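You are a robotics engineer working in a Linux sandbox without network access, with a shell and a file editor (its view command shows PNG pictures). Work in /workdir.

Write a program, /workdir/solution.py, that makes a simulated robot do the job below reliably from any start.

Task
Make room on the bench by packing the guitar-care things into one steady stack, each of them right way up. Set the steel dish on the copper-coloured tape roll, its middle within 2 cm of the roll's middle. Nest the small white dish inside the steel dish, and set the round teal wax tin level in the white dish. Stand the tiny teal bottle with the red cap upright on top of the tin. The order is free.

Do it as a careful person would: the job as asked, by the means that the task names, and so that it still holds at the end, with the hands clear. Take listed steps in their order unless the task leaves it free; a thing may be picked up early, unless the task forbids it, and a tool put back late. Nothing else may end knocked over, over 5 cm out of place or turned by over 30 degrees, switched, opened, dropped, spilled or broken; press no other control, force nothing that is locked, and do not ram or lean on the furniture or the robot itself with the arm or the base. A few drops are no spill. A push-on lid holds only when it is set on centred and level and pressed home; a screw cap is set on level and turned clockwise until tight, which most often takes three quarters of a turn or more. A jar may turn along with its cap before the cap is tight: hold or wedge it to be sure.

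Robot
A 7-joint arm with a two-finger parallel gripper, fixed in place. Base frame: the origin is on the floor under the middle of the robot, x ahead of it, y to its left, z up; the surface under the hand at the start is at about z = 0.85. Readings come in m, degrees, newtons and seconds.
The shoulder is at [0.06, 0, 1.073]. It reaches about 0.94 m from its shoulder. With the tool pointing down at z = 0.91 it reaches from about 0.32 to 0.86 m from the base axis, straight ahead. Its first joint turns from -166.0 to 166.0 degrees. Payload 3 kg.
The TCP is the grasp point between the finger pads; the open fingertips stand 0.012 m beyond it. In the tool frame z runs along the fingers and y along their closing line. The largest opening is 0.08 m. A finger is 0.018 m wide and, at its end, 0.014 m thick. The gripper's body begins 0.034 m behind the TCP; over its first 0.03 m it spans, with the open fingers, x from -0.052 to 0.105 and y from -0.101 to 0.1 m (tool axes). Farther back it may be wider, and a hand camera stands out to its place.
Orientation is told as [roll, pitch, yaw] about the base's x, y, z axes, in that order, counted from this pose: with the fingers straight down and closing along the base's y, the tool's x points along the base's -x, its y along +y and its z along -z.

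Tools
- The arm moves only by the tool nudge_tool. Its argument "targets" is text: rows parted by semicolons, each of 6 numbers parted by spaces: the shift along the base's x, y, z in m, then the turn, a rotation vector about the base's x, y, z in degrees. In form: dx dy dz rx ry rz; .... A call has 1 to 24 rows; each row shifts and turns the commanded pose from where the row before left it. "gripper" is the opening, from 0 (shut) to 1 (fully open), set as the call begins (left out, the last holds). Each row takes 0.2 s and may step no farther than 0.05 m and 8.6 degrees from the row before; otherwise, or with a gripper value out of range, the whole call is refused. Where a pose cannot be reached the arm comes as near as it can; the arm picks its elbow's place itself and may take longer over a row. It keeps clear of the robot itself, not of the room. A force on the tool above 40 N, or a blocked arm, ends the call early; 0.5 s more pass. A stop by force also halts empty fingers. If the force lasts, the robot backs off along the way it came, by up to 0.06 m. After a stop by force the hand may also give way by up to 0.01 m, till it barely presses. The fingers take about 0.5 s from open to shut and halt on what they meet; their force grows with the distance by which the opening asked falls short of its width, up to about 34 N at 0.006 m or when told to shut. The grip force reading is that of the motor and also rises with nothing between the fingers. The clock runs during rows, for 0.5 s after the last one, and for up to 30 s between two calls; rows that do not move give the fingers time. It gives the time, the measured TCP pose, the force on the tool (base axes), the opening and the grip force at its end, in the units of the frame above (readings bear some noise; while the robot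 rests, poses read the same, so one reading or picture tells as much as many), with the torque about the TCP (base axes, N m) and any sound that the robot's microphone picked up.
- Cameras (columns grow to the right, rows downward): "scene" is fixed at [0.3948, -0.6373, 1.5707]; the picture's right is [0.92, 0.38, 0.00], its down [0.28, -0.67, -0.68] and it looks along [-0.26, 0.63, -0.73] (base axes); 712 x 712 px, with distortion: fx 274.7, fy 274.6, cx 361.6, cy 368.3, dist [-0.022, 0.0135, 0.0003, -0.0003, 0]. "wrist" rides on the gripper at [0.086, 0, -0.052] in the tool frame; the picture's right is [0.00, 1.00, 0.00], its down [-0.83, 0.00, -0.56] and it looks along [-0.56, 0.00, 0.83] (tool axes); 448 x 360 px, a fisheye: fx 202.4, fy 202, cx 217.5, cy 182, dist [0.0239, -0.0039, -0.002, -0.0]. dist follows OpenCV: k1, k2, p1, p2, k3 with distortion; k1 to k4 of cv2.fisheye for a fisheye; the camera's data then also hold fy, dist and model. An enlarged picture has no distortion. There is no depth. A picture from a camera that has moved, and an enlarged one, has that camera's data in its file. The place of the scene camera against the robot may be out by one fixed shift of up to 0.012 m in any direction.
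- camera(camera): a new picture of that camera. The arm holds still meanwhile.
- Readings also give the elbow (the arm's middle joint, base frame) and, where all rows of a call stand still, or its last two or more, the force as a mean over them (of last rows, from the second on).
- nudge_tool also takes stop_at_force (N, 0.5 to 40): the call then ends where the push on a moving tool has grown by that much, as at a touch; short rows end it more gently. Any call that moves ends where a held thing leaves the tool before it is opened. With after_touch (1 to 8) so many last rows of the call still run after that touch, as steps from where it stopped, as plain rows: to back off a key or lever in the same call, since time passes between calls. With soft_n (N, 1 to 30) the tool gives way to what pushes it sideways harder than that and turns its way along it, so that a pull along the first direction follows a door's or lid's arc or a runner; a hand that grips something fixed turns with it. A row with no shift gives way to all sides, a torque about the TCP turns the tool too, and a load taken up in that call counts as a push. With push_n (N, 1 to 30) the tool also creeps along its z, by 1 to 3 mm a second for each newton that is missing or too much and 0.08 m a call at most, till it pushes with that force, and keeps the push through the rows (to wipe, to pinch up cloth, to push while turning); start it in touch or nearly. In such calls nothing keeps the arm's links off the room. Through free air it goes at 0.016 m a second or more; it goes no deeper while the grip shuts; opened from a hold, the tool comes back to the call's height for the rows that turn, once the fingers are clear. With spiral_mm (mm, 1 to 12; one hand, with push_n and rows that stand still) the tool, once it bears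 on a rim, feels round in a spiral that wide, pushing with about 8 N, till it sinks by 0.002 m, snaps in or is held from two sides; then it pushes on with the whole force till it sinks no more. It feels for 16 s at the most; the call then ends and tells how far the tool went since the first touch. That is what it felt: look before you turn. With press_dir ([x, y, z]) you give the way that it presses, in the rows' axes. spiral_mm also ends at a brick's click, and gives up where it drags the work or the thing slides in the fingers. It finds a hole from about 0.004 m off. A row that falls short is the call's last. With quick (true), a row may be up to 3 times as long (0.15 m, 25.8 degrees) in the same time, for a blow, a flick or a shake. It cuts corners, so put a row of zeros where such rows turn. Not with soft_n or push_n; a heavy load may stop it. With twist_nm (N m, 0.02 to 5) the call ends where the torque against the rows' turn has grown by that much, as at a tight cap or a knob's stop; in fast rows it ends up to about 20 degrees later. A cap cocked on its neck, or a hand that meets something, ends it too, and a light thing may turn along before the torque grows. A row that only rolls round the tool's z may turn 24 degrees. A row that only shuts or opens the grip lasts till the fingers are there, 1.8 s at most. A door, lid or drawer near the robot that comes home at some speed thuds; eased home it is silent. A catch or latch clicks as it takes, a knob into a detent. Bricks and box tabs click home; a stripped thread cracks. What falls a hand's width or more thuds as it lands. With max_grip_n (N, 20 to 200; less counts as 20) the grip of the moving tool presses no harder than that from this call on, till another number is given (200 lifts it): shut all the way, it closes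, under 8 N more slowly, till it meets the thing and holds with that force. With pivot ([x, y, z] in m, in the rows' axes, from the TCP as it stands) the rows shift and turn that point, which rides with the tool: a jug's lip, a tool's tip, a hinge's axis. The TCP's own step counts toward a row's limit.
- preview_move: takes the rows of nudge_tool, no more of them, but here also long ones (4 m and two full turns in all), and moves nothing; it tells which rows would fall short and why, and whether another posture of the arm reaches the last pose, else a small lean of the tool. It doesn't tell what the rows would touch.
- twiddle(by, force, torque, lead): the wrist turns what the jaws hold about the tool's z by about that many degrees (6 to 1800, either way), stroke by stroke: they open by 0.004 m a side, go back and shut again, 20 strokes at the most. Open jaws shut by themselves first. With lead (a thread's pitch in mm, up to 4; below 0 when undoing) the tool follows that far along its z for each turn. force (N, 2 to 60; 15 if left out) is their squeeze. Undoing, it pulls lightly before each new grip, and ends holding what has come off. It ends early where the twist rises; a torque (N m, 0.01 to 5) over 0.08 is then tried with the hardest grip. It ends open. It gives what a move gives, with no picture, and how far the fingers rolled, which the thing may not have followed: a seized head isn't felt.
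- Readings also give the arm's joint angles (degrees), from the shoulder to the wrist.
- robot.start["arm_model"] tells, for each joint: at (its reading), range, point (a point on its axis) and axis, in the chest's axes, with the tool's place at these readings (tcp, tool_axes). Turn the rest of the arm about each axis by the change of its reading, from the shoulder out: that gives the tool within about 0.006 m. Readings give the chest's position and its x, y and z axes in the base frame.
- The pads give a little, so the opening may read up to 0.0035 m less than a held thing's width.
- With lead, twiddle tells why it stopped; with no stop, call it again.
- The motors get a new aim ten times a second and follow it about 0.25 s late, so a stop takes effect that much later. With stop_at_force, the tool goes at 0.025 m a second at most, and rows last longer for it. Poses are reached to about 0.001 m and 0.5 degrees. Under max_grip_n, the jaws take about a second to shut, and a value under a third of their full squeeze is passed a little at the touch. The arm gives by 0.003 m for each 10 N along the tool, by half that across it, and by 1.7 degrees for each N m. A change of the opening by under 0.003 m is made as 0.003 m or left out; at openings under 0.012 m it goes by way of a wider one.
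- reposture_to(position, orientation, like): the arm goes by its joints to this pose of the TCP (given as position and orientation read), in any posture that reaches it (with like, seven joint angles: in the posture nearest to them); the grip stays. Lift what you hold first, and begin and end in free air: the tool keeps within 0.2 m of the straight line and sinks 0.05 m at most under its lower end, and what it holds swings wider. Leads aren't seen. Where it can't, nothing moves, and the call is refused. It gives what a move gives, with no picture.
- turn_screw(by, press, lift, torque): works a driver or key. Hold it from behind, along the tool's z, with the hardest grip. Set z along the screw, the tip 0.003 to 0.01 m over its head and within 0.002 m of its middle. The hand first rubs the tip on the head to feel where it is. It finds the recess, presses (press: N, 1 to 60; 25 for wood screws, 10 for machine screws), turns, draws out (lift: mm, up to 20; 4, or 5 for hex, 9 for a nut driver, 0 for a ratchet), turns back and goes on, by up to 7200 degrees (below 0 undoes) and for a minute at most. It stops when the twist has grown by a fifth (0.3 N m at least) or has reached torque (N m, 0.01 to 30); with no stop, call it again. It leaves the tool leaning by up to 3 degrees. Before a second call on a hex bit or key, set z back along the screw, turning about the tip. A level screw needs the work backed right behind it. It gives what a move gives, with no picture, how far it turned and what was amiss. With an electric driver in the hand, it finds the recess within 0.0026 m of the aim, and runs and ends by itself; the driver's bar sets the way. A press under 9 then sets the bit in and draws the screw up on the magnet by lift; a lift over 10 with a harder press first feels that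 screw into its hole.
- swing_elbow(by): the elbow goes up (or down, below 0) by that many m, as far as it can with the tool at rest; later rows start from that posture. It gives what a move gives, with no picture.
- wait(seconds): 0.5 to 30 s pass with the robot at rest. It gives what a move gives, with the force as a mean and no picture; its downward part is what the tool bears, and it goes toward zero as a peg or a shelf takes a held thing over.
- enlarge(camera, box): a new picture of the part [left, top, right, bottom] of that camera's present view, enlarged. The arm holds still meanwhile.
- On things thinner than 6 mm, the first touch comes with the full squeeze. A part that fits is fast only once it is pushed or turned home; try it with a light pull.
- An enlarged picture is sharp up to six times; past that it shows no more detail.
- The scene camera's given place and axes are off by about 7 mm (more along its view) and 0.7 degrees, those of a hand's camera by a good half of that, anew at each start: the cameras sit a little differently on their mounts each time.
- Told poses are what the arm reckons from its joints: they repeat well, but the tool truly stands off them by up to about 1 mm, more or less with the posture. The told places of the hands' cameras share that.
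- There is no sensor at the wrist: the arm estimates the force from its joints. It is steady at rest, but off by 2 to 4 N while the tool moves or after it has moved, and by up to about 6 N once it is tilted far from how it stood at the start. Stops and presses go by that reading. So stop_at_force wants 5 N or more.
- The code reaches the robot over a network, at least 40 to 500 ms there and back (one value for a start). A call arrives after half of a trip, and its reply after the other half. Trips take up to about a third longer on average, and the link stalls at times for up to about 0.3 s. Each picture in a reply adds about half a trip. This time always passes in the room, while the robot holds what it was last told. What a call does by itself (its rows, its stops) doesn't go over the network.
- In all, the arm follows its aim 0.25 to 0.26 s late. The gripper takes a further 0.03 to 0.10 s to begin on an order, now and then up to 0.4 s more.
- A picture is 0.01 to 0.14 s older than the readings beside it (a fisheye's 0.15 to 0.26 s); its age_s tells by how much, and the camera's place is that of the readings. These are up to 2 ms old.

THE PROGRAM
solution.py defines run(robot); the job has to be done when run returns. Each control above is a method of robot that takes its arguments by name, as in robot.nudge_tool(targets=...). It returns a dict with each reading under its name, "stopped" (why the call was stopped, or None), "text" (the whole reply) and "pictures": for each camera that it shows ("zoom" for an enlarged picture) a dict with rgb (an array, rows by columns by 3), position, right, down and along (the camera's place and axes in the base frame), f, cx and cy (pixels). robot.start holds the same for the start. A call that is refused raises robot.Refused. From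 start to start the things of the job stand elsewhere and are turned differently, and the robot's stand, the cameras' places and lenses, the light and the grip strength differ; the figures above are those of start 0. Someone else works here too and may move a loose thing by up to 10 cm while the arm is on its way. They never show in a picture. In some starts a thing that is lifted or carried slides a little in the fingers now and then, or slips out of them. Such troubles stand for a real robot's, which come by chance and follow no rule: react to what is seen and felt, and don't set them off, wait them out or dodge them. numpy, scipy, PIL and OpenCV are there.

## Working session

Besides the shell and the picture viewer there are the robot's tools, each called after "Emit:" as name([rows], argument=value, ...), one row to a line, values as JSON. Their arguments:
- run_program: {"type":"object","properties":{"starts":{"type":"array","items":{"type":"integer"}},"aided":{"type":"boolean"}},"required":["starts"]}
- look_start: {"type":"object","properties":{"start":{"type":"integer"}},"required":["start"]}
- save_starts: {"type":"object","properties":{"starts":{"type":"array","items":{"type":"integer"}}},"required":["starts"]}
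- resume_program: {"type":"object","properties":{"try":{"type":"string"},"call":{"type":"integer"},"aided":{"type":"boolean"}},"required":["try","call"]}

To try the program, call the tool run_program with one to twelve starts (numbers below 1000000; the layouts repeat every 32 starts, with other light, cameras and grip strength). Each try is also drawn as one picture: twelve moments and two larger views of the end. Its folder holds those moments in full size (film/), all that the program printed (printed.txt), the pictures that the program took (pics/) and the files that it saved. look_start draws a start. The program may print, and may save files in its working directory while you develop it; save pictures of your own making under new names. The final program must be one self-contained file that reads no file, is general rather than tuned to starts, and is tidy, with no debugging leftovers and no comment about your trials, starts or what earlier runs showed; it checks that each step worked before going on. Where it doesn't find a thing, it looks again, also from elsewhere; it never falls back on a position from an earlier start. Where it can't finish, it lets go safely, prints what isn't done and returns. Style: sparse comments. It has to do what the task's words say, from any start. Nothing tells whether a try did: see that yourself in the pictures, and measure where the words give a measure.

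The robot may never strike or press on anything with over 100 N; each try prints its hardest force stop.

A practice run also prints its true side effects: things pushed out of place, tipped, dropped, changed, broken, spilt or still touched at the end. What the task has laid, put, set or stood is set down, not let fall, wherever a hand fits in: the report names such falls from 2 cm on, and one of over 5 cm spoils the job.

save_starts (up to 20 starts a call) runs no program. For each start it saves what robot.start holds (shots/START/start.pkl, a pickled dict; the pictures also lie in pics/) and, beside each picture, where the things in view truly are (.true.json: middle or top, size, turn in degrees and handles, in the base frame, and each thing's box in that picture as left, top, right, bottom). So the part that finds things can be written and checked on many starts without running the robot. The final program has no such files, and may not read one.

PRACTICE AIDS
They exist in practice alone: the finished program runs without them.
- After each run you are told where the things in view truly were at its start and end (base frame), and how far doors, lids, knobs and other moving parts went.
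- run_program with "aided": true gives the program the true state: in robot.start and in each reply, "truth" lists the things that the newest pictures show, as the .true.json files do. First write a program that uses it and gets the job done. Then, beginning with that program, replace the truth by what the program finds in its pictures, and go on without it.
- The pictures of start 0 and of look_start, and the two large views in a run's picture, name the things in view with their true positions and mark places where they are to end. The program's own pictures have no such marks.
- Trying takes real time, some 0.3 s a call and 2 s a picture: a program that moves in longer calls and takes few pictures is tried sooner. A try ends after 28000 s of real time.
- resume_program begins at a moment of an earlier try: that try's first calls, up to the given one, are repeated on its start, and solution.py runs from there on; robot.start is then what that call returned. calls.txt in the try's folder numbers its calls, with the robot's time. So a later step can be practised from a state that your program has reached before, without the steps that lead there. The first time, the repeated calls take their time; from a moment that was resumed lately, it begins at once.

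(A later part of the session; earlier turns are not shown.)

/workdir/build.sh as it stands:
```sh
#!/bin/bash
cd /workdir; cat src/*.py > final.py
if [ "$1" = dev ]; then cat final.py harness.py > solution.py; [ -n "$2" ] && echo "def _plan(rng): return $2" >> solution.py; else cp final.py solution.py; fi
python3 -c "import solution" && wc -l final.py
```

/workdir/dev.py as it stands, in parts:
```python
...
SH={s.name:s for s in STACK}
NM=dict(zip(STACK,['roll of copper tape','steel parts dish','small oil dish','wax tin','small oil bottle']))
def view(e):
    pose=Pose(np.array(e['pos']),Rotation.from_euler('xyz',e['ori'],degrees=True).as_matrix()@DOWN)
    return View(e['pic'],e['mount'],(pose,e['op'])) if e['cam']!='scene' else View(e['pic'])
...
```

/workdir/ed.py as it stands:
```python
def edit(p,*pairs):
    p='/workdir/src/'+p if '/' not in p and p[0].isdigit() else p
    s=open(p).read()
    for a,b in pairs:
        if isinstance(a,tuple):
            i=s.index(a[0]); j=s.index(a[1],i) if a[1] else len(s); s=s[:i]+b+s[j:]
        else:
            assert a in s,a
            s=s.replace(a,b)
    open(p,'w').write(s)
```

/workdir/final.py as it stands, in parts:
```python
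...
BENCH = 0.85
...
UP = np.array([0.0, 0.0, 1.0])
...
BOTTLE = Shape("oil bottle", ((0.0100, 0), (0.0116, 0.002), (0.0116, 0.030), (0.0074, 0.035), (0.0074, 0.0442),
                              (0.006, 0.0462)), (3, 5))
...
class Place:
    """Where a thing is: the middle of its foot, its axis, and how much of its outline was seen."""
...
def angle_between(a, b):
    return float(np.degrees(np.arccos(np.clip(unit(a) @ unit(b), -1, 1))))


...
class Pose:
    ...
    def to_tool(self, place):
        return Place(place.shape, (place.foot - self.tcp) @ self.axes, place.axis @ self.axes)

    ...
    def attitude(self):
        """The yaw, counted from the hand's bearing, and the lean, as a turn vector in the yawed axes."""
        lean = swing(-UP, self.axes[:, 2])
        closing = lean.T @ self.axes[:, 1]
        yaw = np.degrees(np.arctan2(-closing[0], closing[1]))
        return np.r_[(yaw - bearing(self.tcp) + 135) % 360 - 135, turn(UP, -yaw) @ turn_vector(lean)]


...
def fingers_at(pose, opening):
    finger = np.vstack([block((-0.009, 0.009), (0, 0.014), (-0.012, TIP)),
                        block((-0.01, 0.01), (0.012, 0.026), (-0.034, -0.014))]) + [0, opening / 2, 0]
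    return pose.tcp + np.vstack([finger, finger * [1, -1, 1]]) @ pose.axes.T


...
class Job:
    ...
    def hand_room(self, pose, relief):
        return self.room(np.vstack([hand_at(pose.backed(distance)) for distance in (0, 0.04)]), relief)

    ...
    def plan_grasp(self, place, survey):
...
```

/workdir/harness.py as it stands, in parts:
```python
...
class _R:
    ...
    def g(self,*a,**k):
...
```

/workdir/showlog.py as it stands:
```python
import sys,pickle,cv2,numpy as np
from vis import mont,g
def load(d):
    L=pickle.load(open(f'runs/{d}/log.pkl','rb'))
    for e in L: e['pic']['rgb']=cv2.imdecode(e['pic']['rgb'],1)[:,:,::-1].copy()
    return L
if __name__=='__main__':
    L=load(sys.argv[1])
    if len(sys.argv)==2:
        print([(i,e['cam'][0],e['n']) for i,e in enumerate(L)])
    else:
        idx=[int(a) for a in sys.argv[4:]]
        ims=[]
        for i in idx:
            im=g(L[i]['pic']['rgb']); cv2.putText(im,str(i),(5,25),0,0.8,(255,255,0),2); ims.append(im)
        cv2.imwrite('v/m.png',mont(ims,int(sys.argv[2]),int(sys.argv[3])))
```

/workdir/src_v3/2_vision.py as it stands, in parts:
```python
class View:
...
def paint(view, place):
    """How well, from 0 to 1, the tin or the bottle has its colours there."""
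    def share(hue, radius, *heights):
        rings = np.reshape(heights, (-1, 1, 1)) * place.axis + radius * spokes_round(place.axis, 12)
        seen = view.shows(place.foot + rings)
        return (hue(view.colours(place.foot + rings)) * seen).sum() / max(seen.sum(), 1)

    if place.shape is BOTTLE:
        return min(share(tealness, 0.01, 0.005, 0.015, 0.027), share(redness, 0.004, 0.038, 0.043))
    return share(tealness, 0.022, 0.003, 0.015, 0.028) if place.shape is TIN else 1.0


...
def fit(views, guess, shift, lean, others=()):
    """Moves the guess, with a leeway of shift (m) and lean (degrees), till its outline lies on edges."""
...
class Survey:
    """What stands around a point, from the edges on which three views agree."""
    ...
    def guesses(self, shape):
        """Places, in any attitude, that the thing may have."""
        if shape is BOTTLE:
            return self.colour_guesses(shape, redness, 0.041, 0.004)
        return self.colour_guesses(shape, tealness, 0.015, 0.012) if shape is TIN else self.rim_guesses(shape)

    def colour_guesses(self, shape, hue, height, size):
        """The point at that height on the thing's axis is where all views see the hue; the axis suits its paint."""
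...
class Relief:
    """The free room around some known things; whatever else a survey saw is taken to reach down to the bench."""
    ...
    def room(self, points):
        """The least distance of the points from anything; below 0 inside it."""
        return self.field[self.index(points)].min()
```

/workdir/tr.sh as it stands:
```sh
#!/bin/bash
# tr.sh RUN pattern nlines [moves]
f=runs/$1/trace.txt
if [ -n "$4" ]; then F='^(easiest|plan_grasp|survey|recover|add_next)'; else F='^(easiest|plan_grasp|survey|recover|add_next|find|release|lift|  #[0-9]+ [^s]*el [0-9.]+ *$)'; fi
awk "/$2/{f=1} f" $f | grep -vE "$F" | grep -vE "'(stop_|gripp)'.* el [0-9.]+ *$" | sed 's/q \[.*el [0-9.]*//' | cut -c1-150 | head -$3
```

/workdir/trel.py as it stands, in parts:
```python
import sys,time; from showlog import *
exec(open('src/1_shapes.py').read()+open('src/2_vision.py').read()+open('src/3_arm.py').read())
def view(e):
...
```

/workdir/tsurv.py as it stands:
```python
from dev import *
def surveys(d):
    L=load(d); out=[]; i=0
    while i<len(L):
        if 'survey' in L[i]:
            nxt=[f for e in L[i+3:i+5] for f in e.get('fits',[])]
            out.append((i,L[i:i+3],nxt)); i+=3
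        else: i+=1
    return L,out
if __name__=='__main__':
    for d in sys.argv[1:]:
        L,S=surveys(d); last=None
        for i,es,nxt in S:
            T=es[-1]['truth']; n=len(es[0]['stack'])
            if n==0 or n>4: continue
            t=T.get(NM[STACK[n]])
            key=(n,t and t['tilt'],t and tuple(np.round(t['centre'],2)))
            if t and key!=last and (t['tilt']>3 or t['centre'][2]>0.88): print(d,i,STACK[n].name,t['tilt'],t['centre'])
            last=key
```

```bash
cd /workdir && ./tr.sh 020_start67 "FORCED" 16 | cut -c1-140; echo; ./tr.sh 020_start69 "FORCED" 32 | cut -c1-140
```

```text
FORCED oil b away 0.041
Setback: forced slip
look_near oil bottle [0.438, 0.575, 0.989] 
    fit oil bottle pic 48 sup 0.00 foot [0.3467, 0.5586, 0.8519] tilt 3.5 d [3.8, 0.7, 1.9] ERR [-121.3, 0.5, -4.0] 145
    fit oil bottle pic 49 sup 0.00 foot [0.3273, 0.591, 0.854] tilt 8.6 d [-2.1, 10.6, 4.0] ERR [-136.5, 33.2, -2.1] 145
look_near oil bottle [0.339, 0.564, 0.85] 
    fit oil bottle pic 55 sup 0.00 foot [0.3566, 0.5701, 0.8539] tilt 1.7 d [7.6, 9.6, 3.9] ERR [-110.8, 11.6, -2.0] 145
look_near oil bottle [-0.021, 0.836, 0.85] 
    fit oil bottle pic 60 sup 0.00 foot [0.1157, 0.7969, 0.8485] tilt 5.0 d [-0.8, -9.6, -1.5] ERR [-349.3, 237.7, -7.5] 145
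    fit oil bottle pic 61 sup 0.00 foot [-0.0357, 0.8415, 0.8447] tilt 4.7 d [2.3, 14.0, -5.3] ERR [-504.4, 281.7, -11.3] 145
    fit oil bottle pic 62 sup 0.00 foot [0.0189, 0.7945, 0.8483] tilt 9.0 d [8.9, 13.5, -1.7] ERR [-449.1, 232.1, -7.9] 145
look_near oil bottle [0.658, 0.575, 0.989] 
    fit oil bottle pic 67 sup 0.00 foot [0.801, 0.5968, 0.8473] tilt 4.4 d [10.1, 1.4, -2.7] ERR [332.3, 37.2, -8.7] 145
look_near oil bottle [0.548, 0.766, 0.989] 
look_near oil bottle [0.328, 0.766, 0.989] 
look_near oil bottle [0.218, 0.575, 0.989] 

FORCED oil b away 0.110
Setback: forced slip
look_near oil bottle [0.202, 0.697, 0.987] 
    fit oil bottle pic 48 sup 0.33 foot [0.2375, 0.684, 0.8543] tilt 4.8 d [-2.8, -7.4, 4.3] ERR [-8.9, 9.9, 11.3] 90
    fit oil bottle pic 52 sup 0.80 foot [0.2551, 0.6532, 0.8656] tilt 89.2 d [-0.2, -0.2, 1.5] ERR [1.7, -0.6, -0.1] 90
found oil b t89 z0.866 (90 0.866)
  pose [0.2497, 0.6758, 0.8721] [30.5, 10.1, -15.7, 0.0] cost 6.42
    fit oil bottle pic 53 sup 0.92 foot [0.2545, 0.6529, 0.8658] tilt 89.2 d [-0.6, -0.3, 0.2] ERR [1.2, -0.9, 0.1] 90
    fit oil bottle pic 54 sup 0.00 foot [0.254, 0.6536, 0.8658] tilt 89.2 d [-0.5, 0.7, -0.0] ERR [0.7, -0.2, 0.1] 90
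Setback: the oil bottle is no longer where it was
look_near oil bottle [0.254, 0.653, 0.866] 
    fit oil bottle pic 56 sup 0.45 foot [0.2505, 0.6839, 0.8332] tilt 11.9 d [6.0, -4.0, -16.8] ERR [-0.0, 11.1, -10.2] 90
    fit oil bottle pic 57 sup 0.00 foot [0.1206, 0.6996, 0.8551] tilt 1.8 d [-2.4, -1.8, 5.1] ERR [-126.9, 24.2, 12.2] 90
    fit oil bottle pic 61 sup 0.95 foot [0.2551, 0.6535, 0.8645] tilt 87.6 d [-0.1, -0.3, 0.8] ERR [1.8, -0.2, -0.6] 90
found oil b t88 z0.865 (90 0.866)
  pose [0.2487, 0.6762, 0.8719] [31.3, -0.0, -12.4, 0.0] cost 7.20
    fit oil bottle pic 62 sup 0.96 foot [0.2546, 0.6532, 0.8653] tilt 88.9 d [-0.5, -0.4, 0.8] ERR [1.2, -0.6, -0.3] 90
    fit oil bottle pic 63 sup 0.00 foot [0.2546, 0.6532, 0.8657] tilt 89.0 d [0.1, -0.0, 0.4] ERR [1.3, -0.6, 0.1] 90
Setback: the oil bottle is no longer where it was
look_near oil bottle [0.255, 0.653, 0.865] 
    fit oil bottle pic 65 sup 0.44 foot [0.2506, 0.6831, 0.8349] tilt 12.6 d [6.0, -5.1, -15.1] ERR [0.0, 10.6, -8.5] 90
    fit oil bottle pic 69 sup 0.96 foot [0.2551, 0.6535, 0.8648] tilt 87.8 d [-0.1, -0.5, 0.7] ERR [1.9, -0.3, -0.3] 90
found oil b t88 z0.866 (90 0.866)
  pose [0.2492, 0.6747, 0.8715] [31.2, -0.0, -27.2, 0.0] cost 8.20
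    fit oil bottle pic 70 sup 0.00 foot [0.2544, 0.6532, 0.8654] tilt 89.0 d [-0.7, -0.2, 0.7] ERR [1.0, -0.6, -0.2] 90
Setback: the oil bottle is no longer where it was
look_near oil bottle [0.255, 0.653, 0.865] 
    fit oil bottle pic 72 sup 0.47 foot [0.2508, 0.671, 0.8569] tilt 19.4 d [5.7, -17.4, 6.9] ERR [-0.3, 1.5, 12.7] 90
    fit oil bottle pic 73 sup 0.00 foot [0.125, 0.7016, 0.8605] tilt 6.5 d [1.4, 1.2, 10.5] ERR [-123.7, 23.7, 17.4] 90
    fit oil bottle pic 77 sup 0.96 foot [0.255, 0.6537, 0.864] tilt 87.9 d [-0.2, -0.0, -0.2] ERR [1.9, -0.1, -1.1] 90
found oil b t88 z0.865 (90 0.866)
  pose [0.2484, 0.6775, 0.8714] [31.1, -0.0, -2.1, 0.0] cost 9.25
```

```bash
cd /workdir && python3 showlog.py 020_start67 3 500 47 50 51 52 56 57 && cp v/m.png v/m1.png && python3 showlog.py 020_start69 3 400 49 53 54
```

```text
(no output)
```

View /workdir/v/m1.png

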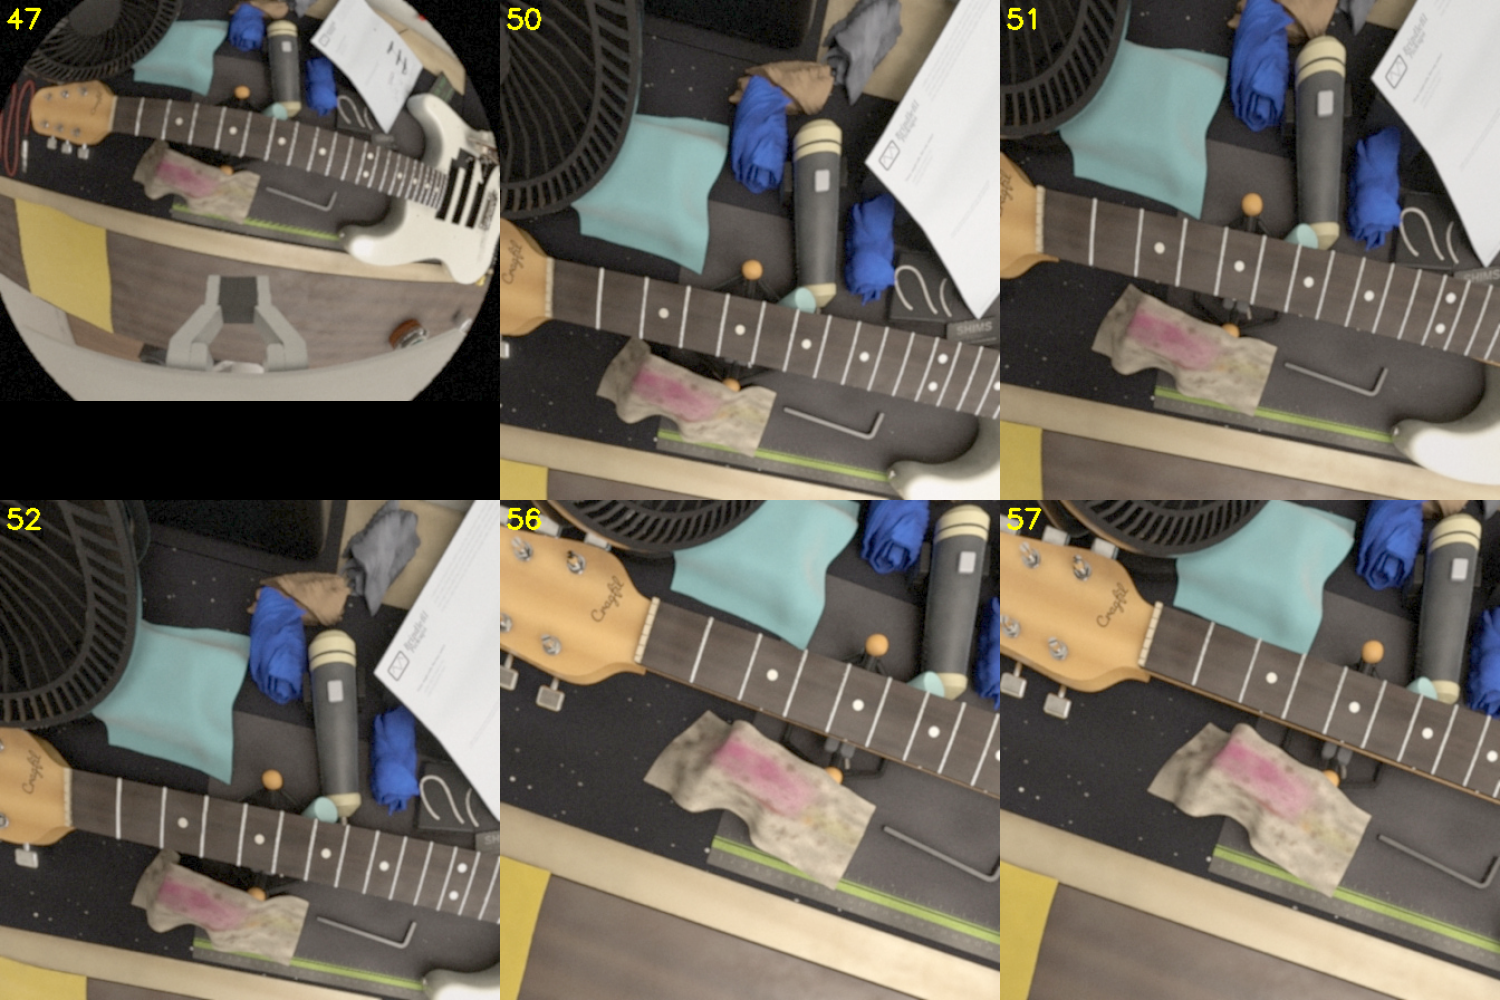

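View /workdir/v/m.png

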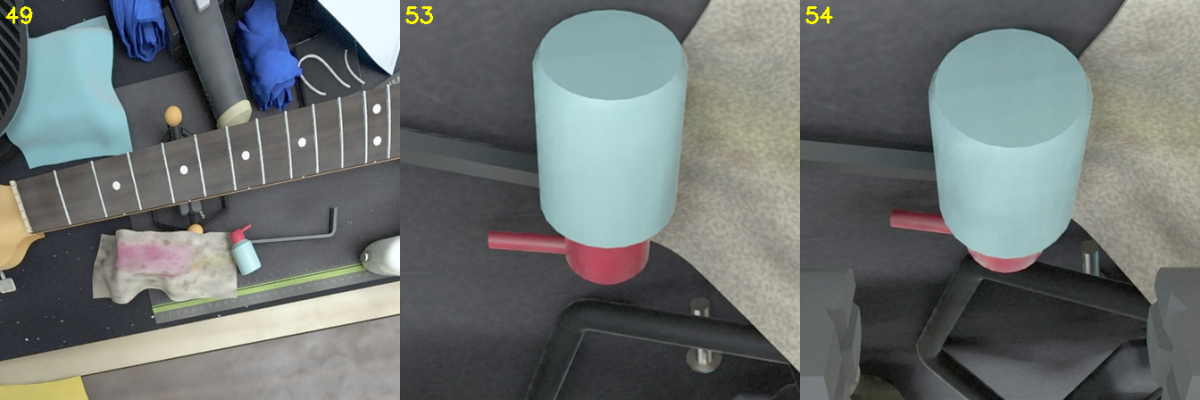

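```bash
cd /workdir && python3 - <<'E'
from ed import edit
edit('2_vision.py',
('''    if place.shape is BOTTLE:
        return min(share(tealness, 0.01, 0.005, 0.015, 0.027), share(redness, 0.004, 0.038, 0.043))
''','''    if place.shape is BOTTLE:
        cap_hidden = angle_between(view.centre - place.middle, place.axis) > 125
        return min(share(tealness, 0.01, 0.005, 0.015, 0.027), 1 if cap_hidden else share(redness, 0.004, 0.038, 0.043))
'''),
('''            return self.colour_guesses(shape, redness, 0.041, 0.004)
''','''            return [*self.colour_guesses(shape, redness, 0.041, 0.004), *self.colour_guesses(shape, tealness, 0.01, 0.005)]
'''))
E
cat > t7.py <<'E'
from tsurv import *
import pickle
class FR:
    def __init__(s): s.start=pickle.load(open('shots/0/start.pkl','rb'))
d=sys.argv[1]; L,S=surveys(d); ims=[]
for i,es,_ in S:
    if len(es[0]['stack'])!=4 or (sys.argv[2:] and str(i) not in sys.argv[2:]): continue
    t=es[-1]['truth'].get(NM[BOTTLE]); t0=time.time()
    V=Survey([view(e) for e in es],es[0]['survey']); stack=[Place(SH[a],b,UP) for a,b in es[0]['stack']]
    G=V.guesses(BOTTLE); P=sorted([fit(V.views,g,0.004,10,stack) for g in G if g.lowest>BENCH-0.02],key=lambda p:-p.support)
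    print(i,t['tilt'],'%.0fs'%(time.time()-t0),'guess err',sorted(round(1000*np.linalg.norm(g.middle-t['centre'])) for g in G)[:3],[(round(p.support,2),round(p.tilt),round(1000*np.linalg.norm(p.middle-t['centre']))) for p in P[:5]])
    if P and P[0].support>0.4:
        J=Job(FR()); J.stack=stack; p=P[0]
        try:
            pose,grip=J.plan_grasp(p,V); R=Relief(V,p,*stack); print('   att',pose.attitude.round(0),pose.to_tool(p).axis.round(2),'room %.0f %.0f'%(1000*J.hand_room(pose,R),1000*J.room(fingers_at(pose,grip.ready),R)))
        except Setback as e: print('  ',e)
E
python3 t7.py 020_start67 2>&1 | head -14
```

```text
42 0 32s guess err [2, 4, 5] [(0.82, 0, 1), (0.82, 0, 1), (0.81, 0, 1), (0.81, 0, 1), (0.81, 0, 1)]
   att [164.  -0.  14.   0.] [ 0.24  0.   -0.97] room 12 7
50 145 26s guess err [15, 16, 16] [(0.51, 158, 16), (0.48, 159, 23), (0.46, 134, 15), (0.45, 134, 21), (0.45, 133, 29)]
   att [-63.  -4.  38.   0.] [-0.87  0.    0.5 ] room -0 -27
56 145 29s guess err [10, 11, 11] [(0.44, 145, 31), (0.44, 144, 31), (0.43, 148, 14), (0.42, 117, 26), (0.41, 104, 201)]
   att [124.   6. -25.   0.] [ 0.87 -0.    0.5 ] room 28 -15
63 145 2s guess err [424, 424, 427] []
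68 145 15s guess err [16, 17, 18] [(0.76, 133, 23), (0.66, 165, 7), (0.54, 178, 9), (0.54, 155, 4), (0.53, 133, 352)]
   att [212.  15. -15.   0.] [ 0.87 -0.    0.5 ] room 35 6
72 145 8s guess err [99, 102, 102] [(0.43, 157, 102), (0.38, 161, 107), (0.37, 129, 105), (0.36, 129, 113), (0.35, 126, 164)]
   no pose of the hand is within reach
76 145 21s guess err [95, 97, 98] [(0.43, 121, 196), (0.43, 104, 191), (0.42, 110, 103), (0.41, 121, 196), (0.41, 138, 196)]
   no pose of the hand is within reach
82 145 22s guess err [114, 115, 118] [(0.05, 123, 167), (0.04, 122, 153), (0.0, 9, 136), (0.0, 29, 137), (0.0, 6, 136)]
```

```bash
cd /workdir && cat > tslip.py <<'E'
import re,glob,numpy as np
n=0;c={}
for f in sorted(glob.glob('runs/01[1-9]*/trace.txt')+glob.glob('runs/0[2-9]*/trace.txt')):
    cur=None;g=None
    for l in open(f):
        if l.startswith('look_near'): cur=l.split()[1]
        m=re.match(r'\s+#\d+ [\d.]+ .*?\[(.*?)\]',l)
        if m and "'gripp': 0" in l and "'gripp': 0." not in l or m and "'gripp': 0.0}" in l: g=np.array(eval('['+m[1]+']'))
        if l.startswith('lift'): c[cur]=c.get(cur,0)+1
        if m and 'held thing left' in l and cur=='oil': p=np.array(eval('['+m[1]+']')); print(f[5:17],cur,'horizontal %.2f'%np.linalg.norm((p-g)[:2]),'rise %.2f'%(p-g)[2])
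print(c)
E
python3 tslip.py
```

```text
015_start71/ oil horizontal 0.45 rise 0.07
017_start73/ oil horizontal 0.30 rise 0.07
017_start73/ oil horizontal 0.24 rise -0.00
017_start73/ oil horizontal 0.00 rise 0.06
018_start81/ oil horizontal 0.32 rise 0.07
020_start66/ oil horizontal 0.46 rise 0.07
020_start66/ oil horizontal 0.19 rise 0.11
020_start66/ oil horizontal 0.00 rise 0.10
{'steel': 57, 'white': 63, 'wax': 64, 'oil': 78}
```

```bash
cd /workdir && python3 - <<'E'
from ed import edit
edit('2_vision.py',
('''            return [*self.colour_guesses(shape, redness, 0.041, 0.004), *self.colour_guesses(shape, tealness, 0.01, 0.005)]
''','''            return self.colour_guesses(shape, redness, 0.041, 0.004)
'''),
('''        cap_hidden = angle_between(view.centre - place.middle, place.axis) > 125
        return min(share(tealness, 0.01, 0.005, 0.015, 0.027), 1 if cap_hidden else share(redness, 0.004, 0.038, 0.043))
''','''        body, cap = share(tealness, 0.01, 0.005, 0.015, 0.027), share(redness, 0.004, 0.038, 0.043)
        cap_hidden = angle_between(view.centre - place.middle, place.axis) > 125
        return body if cap_hidden else min(body, cap)
'''))
E
./build.sh dev "[('oil bottle','away',rng.uniform(0.0,0.24))]"
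```

```text
1258 final.py
```

Emit:
run_program(starts=[70,71,72,73,74,75,77,79], aided=true)

```text
start 70: the program ran to its end; ended at 373 s after 218 calls; force stops 0; side effects: none; picture: runs/021_start70/film.png
truly, at the start (base frame, m): steel parts dish middle [0.378, 0.509, 0.865], turned 86.0 degrees; roll of copper tape middle [0.667, 0.413, 0.862], turned 47.0 degrees; small oil dish middle [0.237, 0.354, 0.864], turned 0.0 degrees; wax tin middle [0.073, 0.438, 0.865], turned 19.0 degrees; small oil bottle middle [0.208, 0.819, 0.878], turned 0.0 degrees; low e tuning key middle [-0.012, 0.692, 0.884], turned to 0.0 degrees (shut 0.0, open 360.0); yellow duster middle [-0.118, 0.442, 0.851], its own corners [[-0.255, 0.308, 0.851], [0.005, 0.304, 0.851], [0.012, 0.567, 0.851], [-0.248, 0.571, 0.851]], 100% lying open; a string tuning key middle [-0.048, 0.696, 0.884], turned to 0.0 degrees (shut 0.0, open 360.0); stained rag middle [0.154, 0.678, 0.88], its own corners [[0.062, 0.661, 0.854], [0.234, 0.627, 0.855], [0.243, 0.7, 0.857], [0.094, 0.728, 0.853]], 71% lying open; d string tuning key middle [-0.084, 0.699, 0.884], turned to 0.0 degrees (shut 0.0, open 360.0); maple offcut middle [0.146, 0.688, 0.88], turned -10.0 degrees; guitar lead plug, guitar end middle [-0.195, 0.672, 0.859], turned 0.0 degrees; fan rotor middle [0.034, 0.863, 0.985], turned to -0.0 degrees (shut 0.0, open 360.0); fan head middle [0.033, 0.864, 0.985], turned to 0.0 degrees (shut -20.0, open 20.0); neck rest middle [0.198, 0.75, 0.877], turned 0.0 degrees; b string tuning key middle [-0.048, 0.804, 0.884], turned to -0.0 degrees (shut 0.0, open 360.0)
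truly, at the end (base frame, m): steel parts dish middle [0.666, 0.412, 0.88], turned 54.0 degrees; roll of copper tape middle [0.667, 0.413, 0.862], turned 47.0 degrees; small oil dish middle [0.667, 0.412, 0.893], turned -30.0 degrees; wax tin middle [0.667, 0.412, 0.9], turned -40.0 degrees; small oil bottle middle [0.667, 0.412, 0.938], turned -94.0 degrees
truly, parts that move: low e tuning key turns from 0 (shut) to 360 (open) degrees: 0 at the start, 0 to 0 on the way, 0 at the end; a string tuning key turns from 0 (shut) to 360 (open) degrees: 0 at the start, 0 to 0 on the way, 0 at the end; d string tuning key turns from 0 (shut) to 360 (open) degrees: 0 at the start, 0 to 0 on the way, 0 at the end; fan rotor turns from 0 (shut) to 360 (open) degrees: -0 at the start, -0 to -0 on the way, -0 at the end; fan head turns from -20 (shut) to 20 (open) degrees: 0 at the start, 0 to 0 on the way, 0 at the end; b string tuning key turns from 0 (shut) to 360 (open) degrees: -0 at the start, -0 to -0 on the way, -0 at the end; felt polishing wheel turns from 0 (shut) to 360 (open) degrees: -0 at the start, -0 to -0 on the way, -0 at the end; rotary tool switch slides from 0 (shut) to 8 (open) mm: 0 at the start, 0 to 0 on the way, 0 at the end
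FORCED oil b away 0.124; found oil b t89 z0.865 (90 0.867); the oil bottle has to be taken another way; The stack is complete.
cpu 73 [([0.667, 0.413, 0.862], 0), ([0.666, 0.412, 0.88], 0), ([0.667, 0.412, 0.893], 0), ([0.667, 0.412, 0.9], 0), ([0.667, 0.412, 0.938], 0)]

start 71: the program ran to its end; ended at 363 s after 228 calls; force stops 0; side effects: none; picture: runs/021_start71/film.png
truly, at the start (base frame, m): steel parts dish middle [0.315, 0.245, 0.865], turned -134.0 degrees; roll of copper tape middle [0.541, 0.004, 0.862], turned 173.0 degrees; small oil dish middle [0.168, 0.442, 0.864], turned 104.0 degrees; wax tin middle [0.046, 0.474, 0.865], turned 135.0 degrees; small oil bottle middle [0.443, 0.715, 0.878], turned -45.0 degrees; electric guitar middle [0.503, 0.56, 0.885], turned -45.0 degrees; grey ruled work mat middle [0.555, 0.484, 0.854], turned -45.0 degrees; pickup selector lever middle [0.759, 0.458, 0.988], turned to 0.0 degrees (shut -30.0, open 30.0); loaded pickguard middle [0.787, 0.395, 1.034], turned -39.0 degrees; earth lead middle [0.769, 0.411, 0.916]; treble knob middle [0.762, 0.46, 0.941], turned to 0.0 degrees (shut 0.0, open 300.0); bass knob middle [0.734, 0.484, 0.929], turned to 0.0 degrees (shut 0.0, open 300.0); truss rod wrench middle [0.419, 0.552, 0.858], turned -45.0 degrees; shim packet middle [0.573, 0.551, 0.858], turned -25.0 degrees; white plug adapter middle [0.672, -0.035, 0.875], turned -45.0 degrees
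truly, at the end (base frame, m): steel parts dish middle [0.541, 0.003, 0.88], turned 164.0 degrees; roll of copper tape middle [0.541, 0.004, 0.862], turned 173.0 degrees; small oil dish middle [0.542, 0.001, 0.893], turned 21.0 degrees; wax tin middle [0.542, 0.001, 0.9], turned 55.0 degrees; small oil bottle middle [0.542, 0.0, 0.938], turned -180.0 degrees; white plug adapter middle [0.672, -0.035, 0.875], turned -45.0 degrees; cross screwdriver middle [0.822, 0.008, 0.865], turned -43.0 degrees
truly, parts that move: pickup selector lever turns from -30 (shut) to 30 (open) degrees: 0 at the start, 0 to 0 on the way, 0 at the end; treble knob turns from 0 (shut) to 300 (open) degrees: 0 at the start, 0 to 0 on the way, 0 at the end; bass knob turns from 0 (shut) to 300 (open) degrees: 0 at the start, 0 to 0 on the way, 0 at the end; rotary tool switch slides from 0 (shut) to 8 (open) mm: 0 at the start, 0 to 0 on the way, 0 at the end; fan rotor turns from 0 (shut) to 360 (open) degrees: -0 at the start, -0 to -0 on the way, -0 at the end; fan head turns from -20 (shut) to 20 (open) degrees: 0 at the start, 0 to 0 on the way, 0 at the end; low e tuning key turns from 0 (shut) to 360 (open) degrees: 0 at the start, 0 to 0 on the way, 0 at the end; a string tuning key turns from 0 (shut) to 360 (open) degrees: 0 at the start, 0 to 0 on the way, 0 at the end
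row 5: the held thing left the tool; the command; FORCED oil b away 0.166; row 12: the held thing left the tool; the comman; The stack is complete.
cpu 78 [([0.541, 0.004, 0.862], 0), ([0.541, 0.003, 0.88], 0), ([0.542, 0.001, 0.893], 0), ([0.542, 0.001, 0.9], 0), ([0.542, 0.0, 0.938], 0)]

start 72: the program ran to its end; ended at 295 s after 162 calls; force stops 0; side effects: oil dropper tipped; oil dropper was dropped, not set down; picture: runs/021_start72/film.png
truly, at the start (base frame, m): steel parts dish middle [0.359, -0.123, 0.865], turned 56.0 degrees; roll of copper tape middle [0.505, -0.08, 0.862], turned -132.0 degrees; small oil dish middle [0.503, 0.178, 0.864], turned 95.0 degrees; wax tin middle [0.357, 0.158, 0.865], turned 60.0 degrees; small oil bottle middle [0.819, 0.142, 0.878], turned -90.0 degrees; truss rod wrench middle [0.686, 0.044, 0.858], turned -90.0 degrees; grey ruled work mat middle [0.735, -0.1, 0.854], turned -90.0 degrees
truly, at the end (base frame, m): steel parts dish middle [0.505, -0.081, 0.88], turned 86.0 degrees; roll of copper tape middle [0.505, -0.08, 0.862], turned -132.0 degrees; small oil dish middle [0.504, -0.082, 0.893], turned 65.0 degrees; wax tin middle [0.504, -0.082, 0.9], turned 19.0 degrees; small oil bottle middle [0.788, 0.112, 0.891], turned -83.0 degrees; truss rod wrench middle [0.686, 0.044, 0.858], turned -90.0 degrees; neck rest middle [0.75, 0.152, 0.877], turned -90.0 degrees; felt polishing wheel middle [0.767, 0.085, 0.867], turned to -0.0 degrees (shut 0.0, open 360.0); stained rag middle [0.678, 0.196, 0.88], its own corners [[0.661, 0.288, 0.854], [0.627, 0.116, 0.855], [0.7, 0.107, 0.857], [0.728, 0.256, 0.853]], 71% lying open; rotary tool switch middle [0.865, 0.114,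 0.903], slid to 0.0 (shut 0.0, open 0.008); maple offcut middle [0.688, 0.204, 0.88], turned -100.0 degrees; cordless rotary tool middle [0.846, 0.108, 0.881], turned 106.0 degrees; long blue microfibre cloth middle [0.84, 0.056, 0.869]; white wire offcut middle [0.82, 0.007, 0.865]; black key case middle [0.823, -0.004, 0.859], turned -82.0 degrees; shim packet middle [0.795, -0.066, 0.858], turned -70.0 degrees
truly, parts that move: felt polishing wheel turns from 0 (shut) to 360 (open) degrees: -0 at the start, -0 to -0 on the way, -0 at the end; low e tuning key turns from 0 (shut) to 360 (open) degrees: 0 at the start, 0 to 0 on the way, 0 at the end; a string tuning key turns from 0 (shut) to 360 (open) degrees: 0 at the start, 0 to 0 on the way, 0 at the end; d string tuning key turns from 0 (shut) to 360 (open) degrees: 0 at the start, 0 to 0 on the way, 0 at the end; fan rotor turns from 0 (shut) to 360 (open) degrees: -0 at the start, -0 to -0 on the way, -0 at the end; fan head turns from -20 (shut) to 20 (open) degrees: 0 at the start, 0 to 0 on the way, 0 at the end; rotary tool switch slides from 0 (shut) to 8 (open) mm: 0 at the start, 0 to 0 on the way, 0 at the end
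FORCED oil b away 0.019; found oil b t54 z0.892 (54 0.891); the hand has no room to take the oil bottle; found oil b t54 z0.892 (54 0.891); the hand has no room to take the oil bottle; Not stacked: oil bottle.
cpu 69 [([0.505, -0.08, 0.862], 0), ([0.505, -0.081, 0.88], 0), ([0.504, -0.082, 0.893], 0), ([0.504, -0.082, 0.9], 0), ([0.788, 0.112, 0.891], 54)]

start 73: the program ran to its end; ended at 336 s after 202 calls; force stops 0; side effects: none; picture: runs/021_start73/film.png
truly, at the start (base frame, m): steel parts dish middle [0.432, 0.386, 0.865], turned 103.0 degrees; roll of copper tape middle [0.712, 0.425, 0.862], turned -83.0 degrees; small oil dish middle [0.164, 0.357, 0.864], turned -60.0 degrees; wax tin middle [0.247, 0.334, 0.865], turned -177.0 degrees; small oil bottle middle [0.108, 0.819, 0.878], turned 0.0 degrees; stained rag middle [0.054, 0.678, 0.88], its own corners [[-0.038, 0.661, 0.854], [0.134, 0.627, 0.855], [0.143, 0.7, 0.857], [-0.006, 0.728, 0.853]], 71% lying open
truly, at the end (base frame, m): steel parts dish middle [0.713, 0.425, 0.88], turned 88.0 degrees; roll of copper tape middle [0.712, 0.425, 0.862], turned -83.0 degrees; small oil dish middle [0.714, 0.424, 0.893], turned -103.0 degrees; wax tin middle [0.714, 0.424, 0.9], turned 143.0 degrees; small oil bottle middle [0.714, 0.425, 0.938], turned -174.0 degrees
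truly, parts that move: felt polishing wheel turns from 0 (shut) to 360 (open) degrees: -0 at the start, -0 to -0 on the way, -0 at the end; low e tuning key turns from 0 (shut) to 360 (open) degrees: 0 at the start, 0 to 0 on the way, -0 at the end; a string tuning key turns from 0 (shut) to 360 (open) degrees: 0 at the start, 0 to 0 on the way, -0 at the end; fan rotor turns from 0 (shut) to 360 (open) degrees: -0 at the start, -0 to -0 on the way, -0 at the end; fan head turns from -20 (shut) to 20 (open) degrees: 0 at the start, 0 to 0 on the way, 0 at the end; d string tuning key turns from 0 (shut) to 360 (open) degrees: 0 at the start, 0 to 0 on the way, -0 at the end; rotary tool switch slides from 0 (shut) to 8 (open) mm: 0 at the start, 0 to 0 on the way, 0 at the end
FORCED oil b away 0.062; found oil b t0 z0.934 (0 0.934); row 13: the held thing left the tool; the comman; The stack is complete.
cpu 74 [([0.712, 0.425, 0.862], 0), ([0.713, 0.425, 0.88], 0), ([0.714, 0.424, 0.893], 0), ([0.714, 0.424, 0.9], 0), ([0.714, 0.425, 0.938], 0)]

start 74: the program ran to its end; ended at 286 s after 163 calls; force stops 0; side effects: oil dropper tipped; oil dropper was dropped, not set down; picture: runs/021_start74/film.png
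truly, at the start (base frame, m): steel parts dish middle [0.42, 0.023, 0.865], turned -33.0 degrees; roll of copper tape middle [0.542, -0.072, 0.862], turned 100.0 degrees; small oil dish middle [0.376, 0.27, 0.864], turned 142.0 degrees; wax tin middle [0.328, 0.165, 0.865], turned -6.0 degrees; small oil bottle middle [0.479, 0.609, 0.878], turned -45.0 degrees; white plug adapter middle [0.707, -0.141, 0.875], turned -45.0 degrees
truly, at the end (base frame, m): steel parts dish middle [0.542, -0.073, 0.88], turned -45.0 degrees; roll of copper tape middle [0.542, -0.072, 0.862], turned 100.0 degrees; small oil dish middle [0.542, -0.073, 0.893], turned 92.0 degrees; wax tin middle [0.542, -0.073, 0.9], turned -36.0 degrees; small oil bottle middle [0.455, 0.66, 0.866], turned -42.0 degrees; rotary tool switch middle [0.531, 0.621, 0.903], slid to 0.0 (shut 0.0, open 0.008); neck rest middle [0.423, 0.567, 0.877], turned -45.0 degrees; cordless rotary tool middle [0.522, 0.604, 0.881], turned 151.0 degrees; fan rotor middle [0.387, 0.763, 0.985], turned to -0.0 degrees (shut 0.0, open 360.0); fan head middle [0.387, 0.764, 0.985], turned to 0.0 degrees (shut -20.0, open 20.0); maple offcut middle [0.342, 0.56, 0.88], turned -55.0 degrees; stained rag middle [0.34, 0.547, 0.88], its own corners [[0.264, 0.6, 0.854], [0.361, 0.455, 0.855], [0.419, 0.5, 0.857], [0.334, 0.625, 0.853]], 71% lying open; long blue microfibre cloth middle [0.554, 0.563, 0.869]; rubber tool cradle middle [0.538, 0.634, 0.868], turned -29.0 degrees; short blue microfibre cloth middle [0.517, 0.679, 0.871]; white wire offcut middle [0.575, 0.514, 0.865]
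truly, parts that move: felt polishing wheel turns from 0 (shut) to 360 (open) degrees: -0 at the start, -0 to -0 on the way, -0 at the end; pickup selector lever turns from -30 (shut) to 30 (open) degrees: 0 at the start, 0 to 0 on the way, 0 at the end; rotary tool switch slides from 0 (shut) to 8 (open) mm: 0 at the start, 0 to 0 on the way, 0 at the end; fan rotor turns from 0 (shut) to 360 (open) degrees: -0 at the start, -0 to -0 on the way, -0 at the end; fan head turns from -20 (shut) to 20 (open) degrees: 0 at the start, 0 to 0 on the way, 0 at the end; low e tuning key turns from 0 (shut) to 360 (open) degrees: 0 at the start, 0 to 0 on the way, 0 at the end
FORCED oil b away 0.042; found oil b t89 z0.867 (89 0.866); the hand has no room to take the oil bottle; found oil b t90 z0.866 (89 0.866); the hand has no room to take the oil bottle; Not stacked: oil bottle.
cpu 73 [([0.542, -0.072, 0.862], 0), ([0.542, -0.073, 0.88], 0), ([0.542, -0.073, 0.893], 0), ([0.542, -0.073, 0.9], 1), ([0.455, 0.66, 0.866], 89)]

start 75: the program ran to its end; ended at 1156 s after 559 calls; force stops 0; side effects: none; picture: runs/021_start75/film.png
truly, at the start (base frame, m): steel parts dish middle [0.474, 0.107, 0.865], turned -13.0 degrees; roll of copper tape middle [0.58, -0.02, 0.862], turned 18.0 degrees; small oil dish middle [0.243, 0.306, 0.864], turned 139.0 degrees; wax tin middle [0.353, 0.367, 0.865], turned -173.0 degrees; small oil bottle middle [0.479, 0.68, 0.878], turned -45.0 degrees; electric guitar middle [0.538, 0.525, 0.885], turned -45.0 degrees; white plug adapter middle [0.707, -0.071, 0.875], turned -45.0 degrees
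truly, at the end (base frame, m): steel parts dish middle [0.581, -0.02, 0.88], turned -52.0 degrees; roll of copper tape middle [0.58, -0.02, 0.862], turned 17.0 degrees; small oil dish middle [0.581, -0.021, 0.893], turned 79.0 degrees; wax tin middle [0.581, -0.021, 0.9], turned 137.0 degrees; small oil bottle middle [0.582, -0.02, 0.938], turned -174.0 degrees; white plug adapter middle [0.707, -0.071, 0.875], turned -45.0 degrees; cross screwdriver middle [0.857, -0.027, 0.865], turned -43.0 degrees
truly, parts that move: bass knob turns from 0 (shut) to 300 (open) degrees: 0 at the start, 0 to 0 on the way, 0 at the end; low e tuning key turns from 0 (shut) to 360 (open) degrees: 0 at the start, 0 to 0 on the way, 0 at the end; rotary tool switch slides from 0 (shut) to 8 (open) mm: 0 at the start, 0 to 0 on the way, 0 at the end; fan rotor turns from 0 (shut) to 360 (open) degrees: -0 at the start, -0 to -0 on the way, -0 at the end; fan head turns from -20 (shut) to 20 (open) degrees: 0 at the start, 0 to 0 on the way, 0 at the end; a string tuning key turns from 0 (shut) to 360 (open) degrees: 0 at the start, 0 to 0 on the way, 0 at the end; d string tuning key turns from 0 (shut) to 360 (open) degrees: 0 at the start, 0 to 0 on the way, 0 at the end
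FORCED oil b away 0.137; the hand meets something on its way to the oil b; the hand meets something on its way to the oil b; the hand meets something on its way to the oil b; the hand meets something on its way to the oil b; the hand meets something on its way to the oil b; the hand meets something on its way to the oil b; the hand meets something on its way to the oil b; the hand meets something on its way to the oil b; the hand meets something on its way to the oil b; the hand meets something on its way to the oil b; the hand meets something on its way to the oil b; the hand meets something on its way to the oil b; the hand meets something on its way to the oil b; the hand meets something on its way to the oil b; the hand meets something on its way to the oil b; the hand meets something on its way to the oil b; the hand meets something on its way to the oil b; the hand meets something on its way to the oil b; the hand meets something on its way to the oil b; The stack is complete.
cpu 401 [([0.58, -0.02, 0.862], 0), ([0.581, -0.02, 0.88], 0), ([0.581, -0.021, 0.893], 0), ([0.581, -0.021, 0.9], 0), ([0.582, -0.02, 0.938], 0)]

start 77: the program ran to its end; ended at 287 s after 178 calls; force stops 0; side effects: none; picture: runs/021_start77/film.png
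truly, at the start (base frame, m): steel parts dish middle [0.374, 0.304, 0.865], turned -173.0 degrees; roll of copper tape middle [0.632, 0.383, 0.862], turned -12.0 degrees; small oil dish middle [0.091, 0.37, 0.864], turned 64.0 degrees; wax tin middle [0.224, 0.42, 0.865], turned -60.0 degrees; small oil bottle middle [0.158, 0.769, 0.878], turned 0.0 degrees
truly, at the end (base frame, m): steel parts dish middle [0.633, 0.383, 0.88], turned 156.0 degrees; roll of copper tape middle [0.632, 0.383, 0.862], turned -13.0 degrees; small oil dish middle [0.632, 0.383, 0.893], turned 4.0 degrees; wax tin middle [0.632, 0.383, 0.9], turned -100.0 degrees; small oil bottle middle [0.632, 0.383, 0.938], turned -135.0 degrees
truly, parts that move: pickup selector lever turns from -30 (shut) to 30 (open) degrees: 0 at the start, 0 to 0 on the way, 0 at the end; level knob turns from 0 (shut) to 300 (open) degrees: 0 at the start, 0 to 0 on the way, 0 at the end; treble knob turns from 0 (shut) to 300 (open) degrees: 0 at the start, 0 to 0 on the way, 0 at the end; bass knob turns from 0 (shut) to 300 (open) degrees: 0 at the start, 0 to 0 on the way, 0 at the end; low e tuning key turns from 0 (shut) to 360 (open) degrees: 0 at the start, 0 to 0 on the way, 0 at the end; a string tuning key turns from 0 (shut) to 360 (open) degrees: 0 at the start, 0 to 0 on the way, 0 at the end; d string tuning key turns from 0 (shut) to 360 (open) degrees: 0 at the start, 0 to 0 on the way, 0 at the end; rotary tool switch slides from 0 (shut) to 8 (open) mm: 0 at the start, 0 to 0 on the way, 0 at the end
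FORCED oil b away 0.196; The stack is complete.
cpu 53 [([0.632, 0.383, 0.862], 0), ([0.633, 0.383, 0.88], 0), ([0.632, 0.383, 0.893], 0), ([0.632, 0.383, 0.9], 0), ([0.632, 0.383, 0.938], 0)]

start 79: the program ran to its end; ended at 313 s after 198 calls; force stops 0; side effects: none; picture: runs/021_start79/film.png
truly, at the start (base frame, m): steel parts dish middle [0.27, 0.451, 0.865], turned -117.0 degrees; roll of copper tape middle [0.604, 0.421, 0.862], turned -138.0 degrees; small oil dish middle [0.006, 0.53, 0.864], turned 156.0 degrees; wax tin middle [0.07, 0.413, 0.865], turned -25.0 degrees; small oil bottle middle [0.058, 0.869, 0.878], turned 0.0 degrees; yellow duster middle [-0.268, 0.492, 0.851], its own corners [[-0.405, 0.358, 0.851], [-0.145, 0.354, 0.851], [-0.138, 0.617, 0.851], [-0.398, 0.621, 0.851]], 100% lying open; stained rag middle [0.004, 0.728, 0.88], its own corners [[-0.088, 0.711, 0.854], [0.084, 0.677, 0.855], [0.093, 0.75, 0.857], [-0.056, 0.778, 0.853]], 71% lying open; low e tuning key middle [-0.162, 0.742, 0.884], turned to 0.0 degrees (shut 0.0, open 360.0); a string tuning key middle [-0.198, 0.746, 0.884], turned to 0.0 degrees (shut 0.0, open 360.0); d string tuning key middle [-0.234, 0.749, 0.884], turned to 0.0 degrees (shut 0.0, open 360.0); neck rest middle [0.048, 0.8, 0.877], turned 0.0 degrees
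truly, at the end (base frame, m): steel parts dish middle [0.605, 0.42, 0.88], turned -136.0 degrees; roll of copper tape middle [0.604, 0.421, 0.862], turned -138.0 degrees; small oil dish middle [0.606, 0.419, 0.893], turned 113.0 degrees; wax tin middle [0.606, 0.419, 0.9], turned -76.0 degrees; small oil bottle middle [0.605, 0.419, 0.938], turned -136.0 degrees; white plug adapter middle [0.75, 0.5, 0.875], turned 0.0 degrees
truly, parts that move: low e tuning key turns from 0 (shut) to 360 (open) degrees: 0 at the start, 0 to 0 on the way, -0 at the end; a string tuning key turns from 0 (shut) to 360 (open) degrees: 0 at the start, 0 to 0 on the way, -0 at the end; d string tuning key turns from 0 (shut) to 360 (open) degrees: 0 at the start, 0 to 0 on the way, -0 at the end; fan rotor turns from 0 (shut) to 360 (open) degrees: -0 at the start, -0 to -0 on the way, -0 at the end; fan head turns from -20 (shut) to 20 (open) degrees: 0 at the start, 0 to 0 on the way, 0 at the end; rotary tool switch slides from 0 (shut) to 8 (open) mm: 0 at the start, 0 to 0 on the way, 0 at the end; felt polishing wheel turns from 0 (shut) to 360 (open) degrees: -0 at the start, -0 to -0 on the way, -0 at the end
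the white dish is no longer where it was; FORCED oil b away 0.062; found oil b t0 z0.934 (0 0.934); The stack is complete.
cpu 59 [([0.604, 0.421, 0.862], 0), ([0.605, 0.42, 0.88], 0), ([0.606, 0.419, 0.893], 0), ([0.606, 0.419, 0.9], 1), ([0.605, 0.419, 0.938], 1)]
```

```bash
cd /workdir && ./tr.sh 021_start75 "FORCED" 22 | cut -c1-160; grep '^  pose' runs/021_start75/trace.txt | tail -8; python3 showlog.py 021_start72 | tail -c 200;  python3 showlog.py 021_start74 | tail -c 200
```

```text
FORCED oil b away 0.137
Setback: forced slip
look_near oil bottle [0.364, 0.586, 0.988] 
    fit oil bottle pic 48 sup 0.86 foot [0.3694, 0.5924, 0.8543] tilt 1.6 d [-1.2, -1.6, 4.3] ERR [-0.3, 0.8, -1.6] 1
    fit oil bottle pic 52 sup 0.81 foot [0.3691, 0.5931, 0.8544] tilt 1.7 d [-0.5, -0.0, -2.2] ERR [-0.6, 1.5, -1.6] 1
  pose [0.3679, 0.5921, 0.9025] [157.9, -0.0, 14.0, 0.0] cost 0.70
    fit oil bottle pic 53 sup 0.87 foot [0.3687, 0.5921, 0.855] tilt 1.5 d [-0.4, -1.0, 0.6] ERR [-1.0, 0.6, -0.9] 1
    fit oil bottle pic 54 sup 0.69 foot [0.3686, 0.5923, 0.8561] tilt 1.5 d [-0.1, 0.2, 1.1] ERR [-1.1, 0.8, 0.2] 1
take  
  #159 281.6  {'stop_': 7} [0.365, 0.5892, 0.9195] [0.1, 13.7, -139.5] op 0.024 F [1.6, 0.6, 1.2]  stopped in row 1: the force on the tool changed by 
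Setback: the hand meets something on its way to the oil bottle
look_near oil bottle [0.369, 0.592, 0.856] 
    fit oil bottle pic 56 sup 0.89 foot [0.3693, 0.5925, 0.8536] tilt 1.3 d [-1.3, -1.8, 3.6] ERR [-0.6, 1.0, -2.3] 1
    fit oil bottle pic 60 sup 0.80 foot [0.3691, 0.5929, 0.8549] tilt 1.3 d [-0.5, -0.2, -0.8] ERR [-0.7, 1.4, -1.0] 1
  pose [0.3679, 0.5919, 0.903] [157.9, -0.0, 14.0, 0.0] cost 0.70
    fit oil bottle pic 61 sup 0.89 foot [0.3686, 0.5921, 0.8548] tilt 1.2 d [-0.5, -0.8, -0.1] ERR [-1.1, 0.6, -1.1] 1
    fit oil bottle pic 62 sup 0.70 foot [0.3684, 0.5923, 0.856] tilt 1.2 d [-0.2, 0.2, 1.3] ERR [-1.3, 0.8, 0.1] 1
take  
  #179 329.1  {'stop_': 7} [0.3652, 0.5896, 0.9195] [-0.2, 14.2, -139.6] op 0.024 F [2.3, 2.8, 1.7]  stopped in row 1: the force on the tool changed b
Setback: the hand meets something on its way to the oil bottle
look_near oil bottle [0.368, 0.592, 0.856] 
    fit oil bottle pic 64 sup 0.90 foot [0.369, 0.5924, 0.8538] tilt 1.1 d [0.1, -1.9, 3.8] ERR [-0.8, 1.0, -2.1] 1
  pose [0.3686, 0.5907, 0.9022] [157.9, -0.0, 14.0, 0.0] cost 0.70
  pose [0.3685, 0.5907, 0.9023] [157.9, -0.0, 14.0, 0.0] cost 0.70
  pose [0.3687, 0.5906, 0.902] [157.9, -0.0, 14.0, 0.0] cost 0.70
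  pose [0.3688, 0.5907, 0.9025] [157.9, -0.0, 14.0, 0.0] cost 0.70
  pose [0.3685, 0.5908, 0.9021] [157.9, -0.0, 14.0, 0.0] cost 0.70
  pose [0.3688, 0.5907, 0.9025] [157.9, -0.0, 14.0, 0.0] cost 0.70
  pose [0.3686, 0.5906, 0.9018] [157.9, -0.0, 14.0, 0.0] cost 0.70
  pose [0.5818, -0.0172, 0.9631] [91.9, -0.2, 14.1, 0.0] cost 0.22
, 127), (47, 'w', 141), (48, 'z', 142), (49, 'z', 143), (50, 'z', 145), (51, 'z', 147), (52, 'z', 148), (53, 'w', 153), (54, 'z', 154), (55, 'z', 155), (56, 'z', 157), (57, 'z', 159), (58, 'z', 160)]
, 141), (49, 'z', 142), (50, 'z', 143), (51, 'z', 144), (52, 'z', 146), (53, 'z', 148), (54, 'z', 149), (55, 'w', 154), (56, 'z', 155), (57, 'z', 156), (58, 'z', 158), (59, 'z', 160), (60, 'z', 161)]
```

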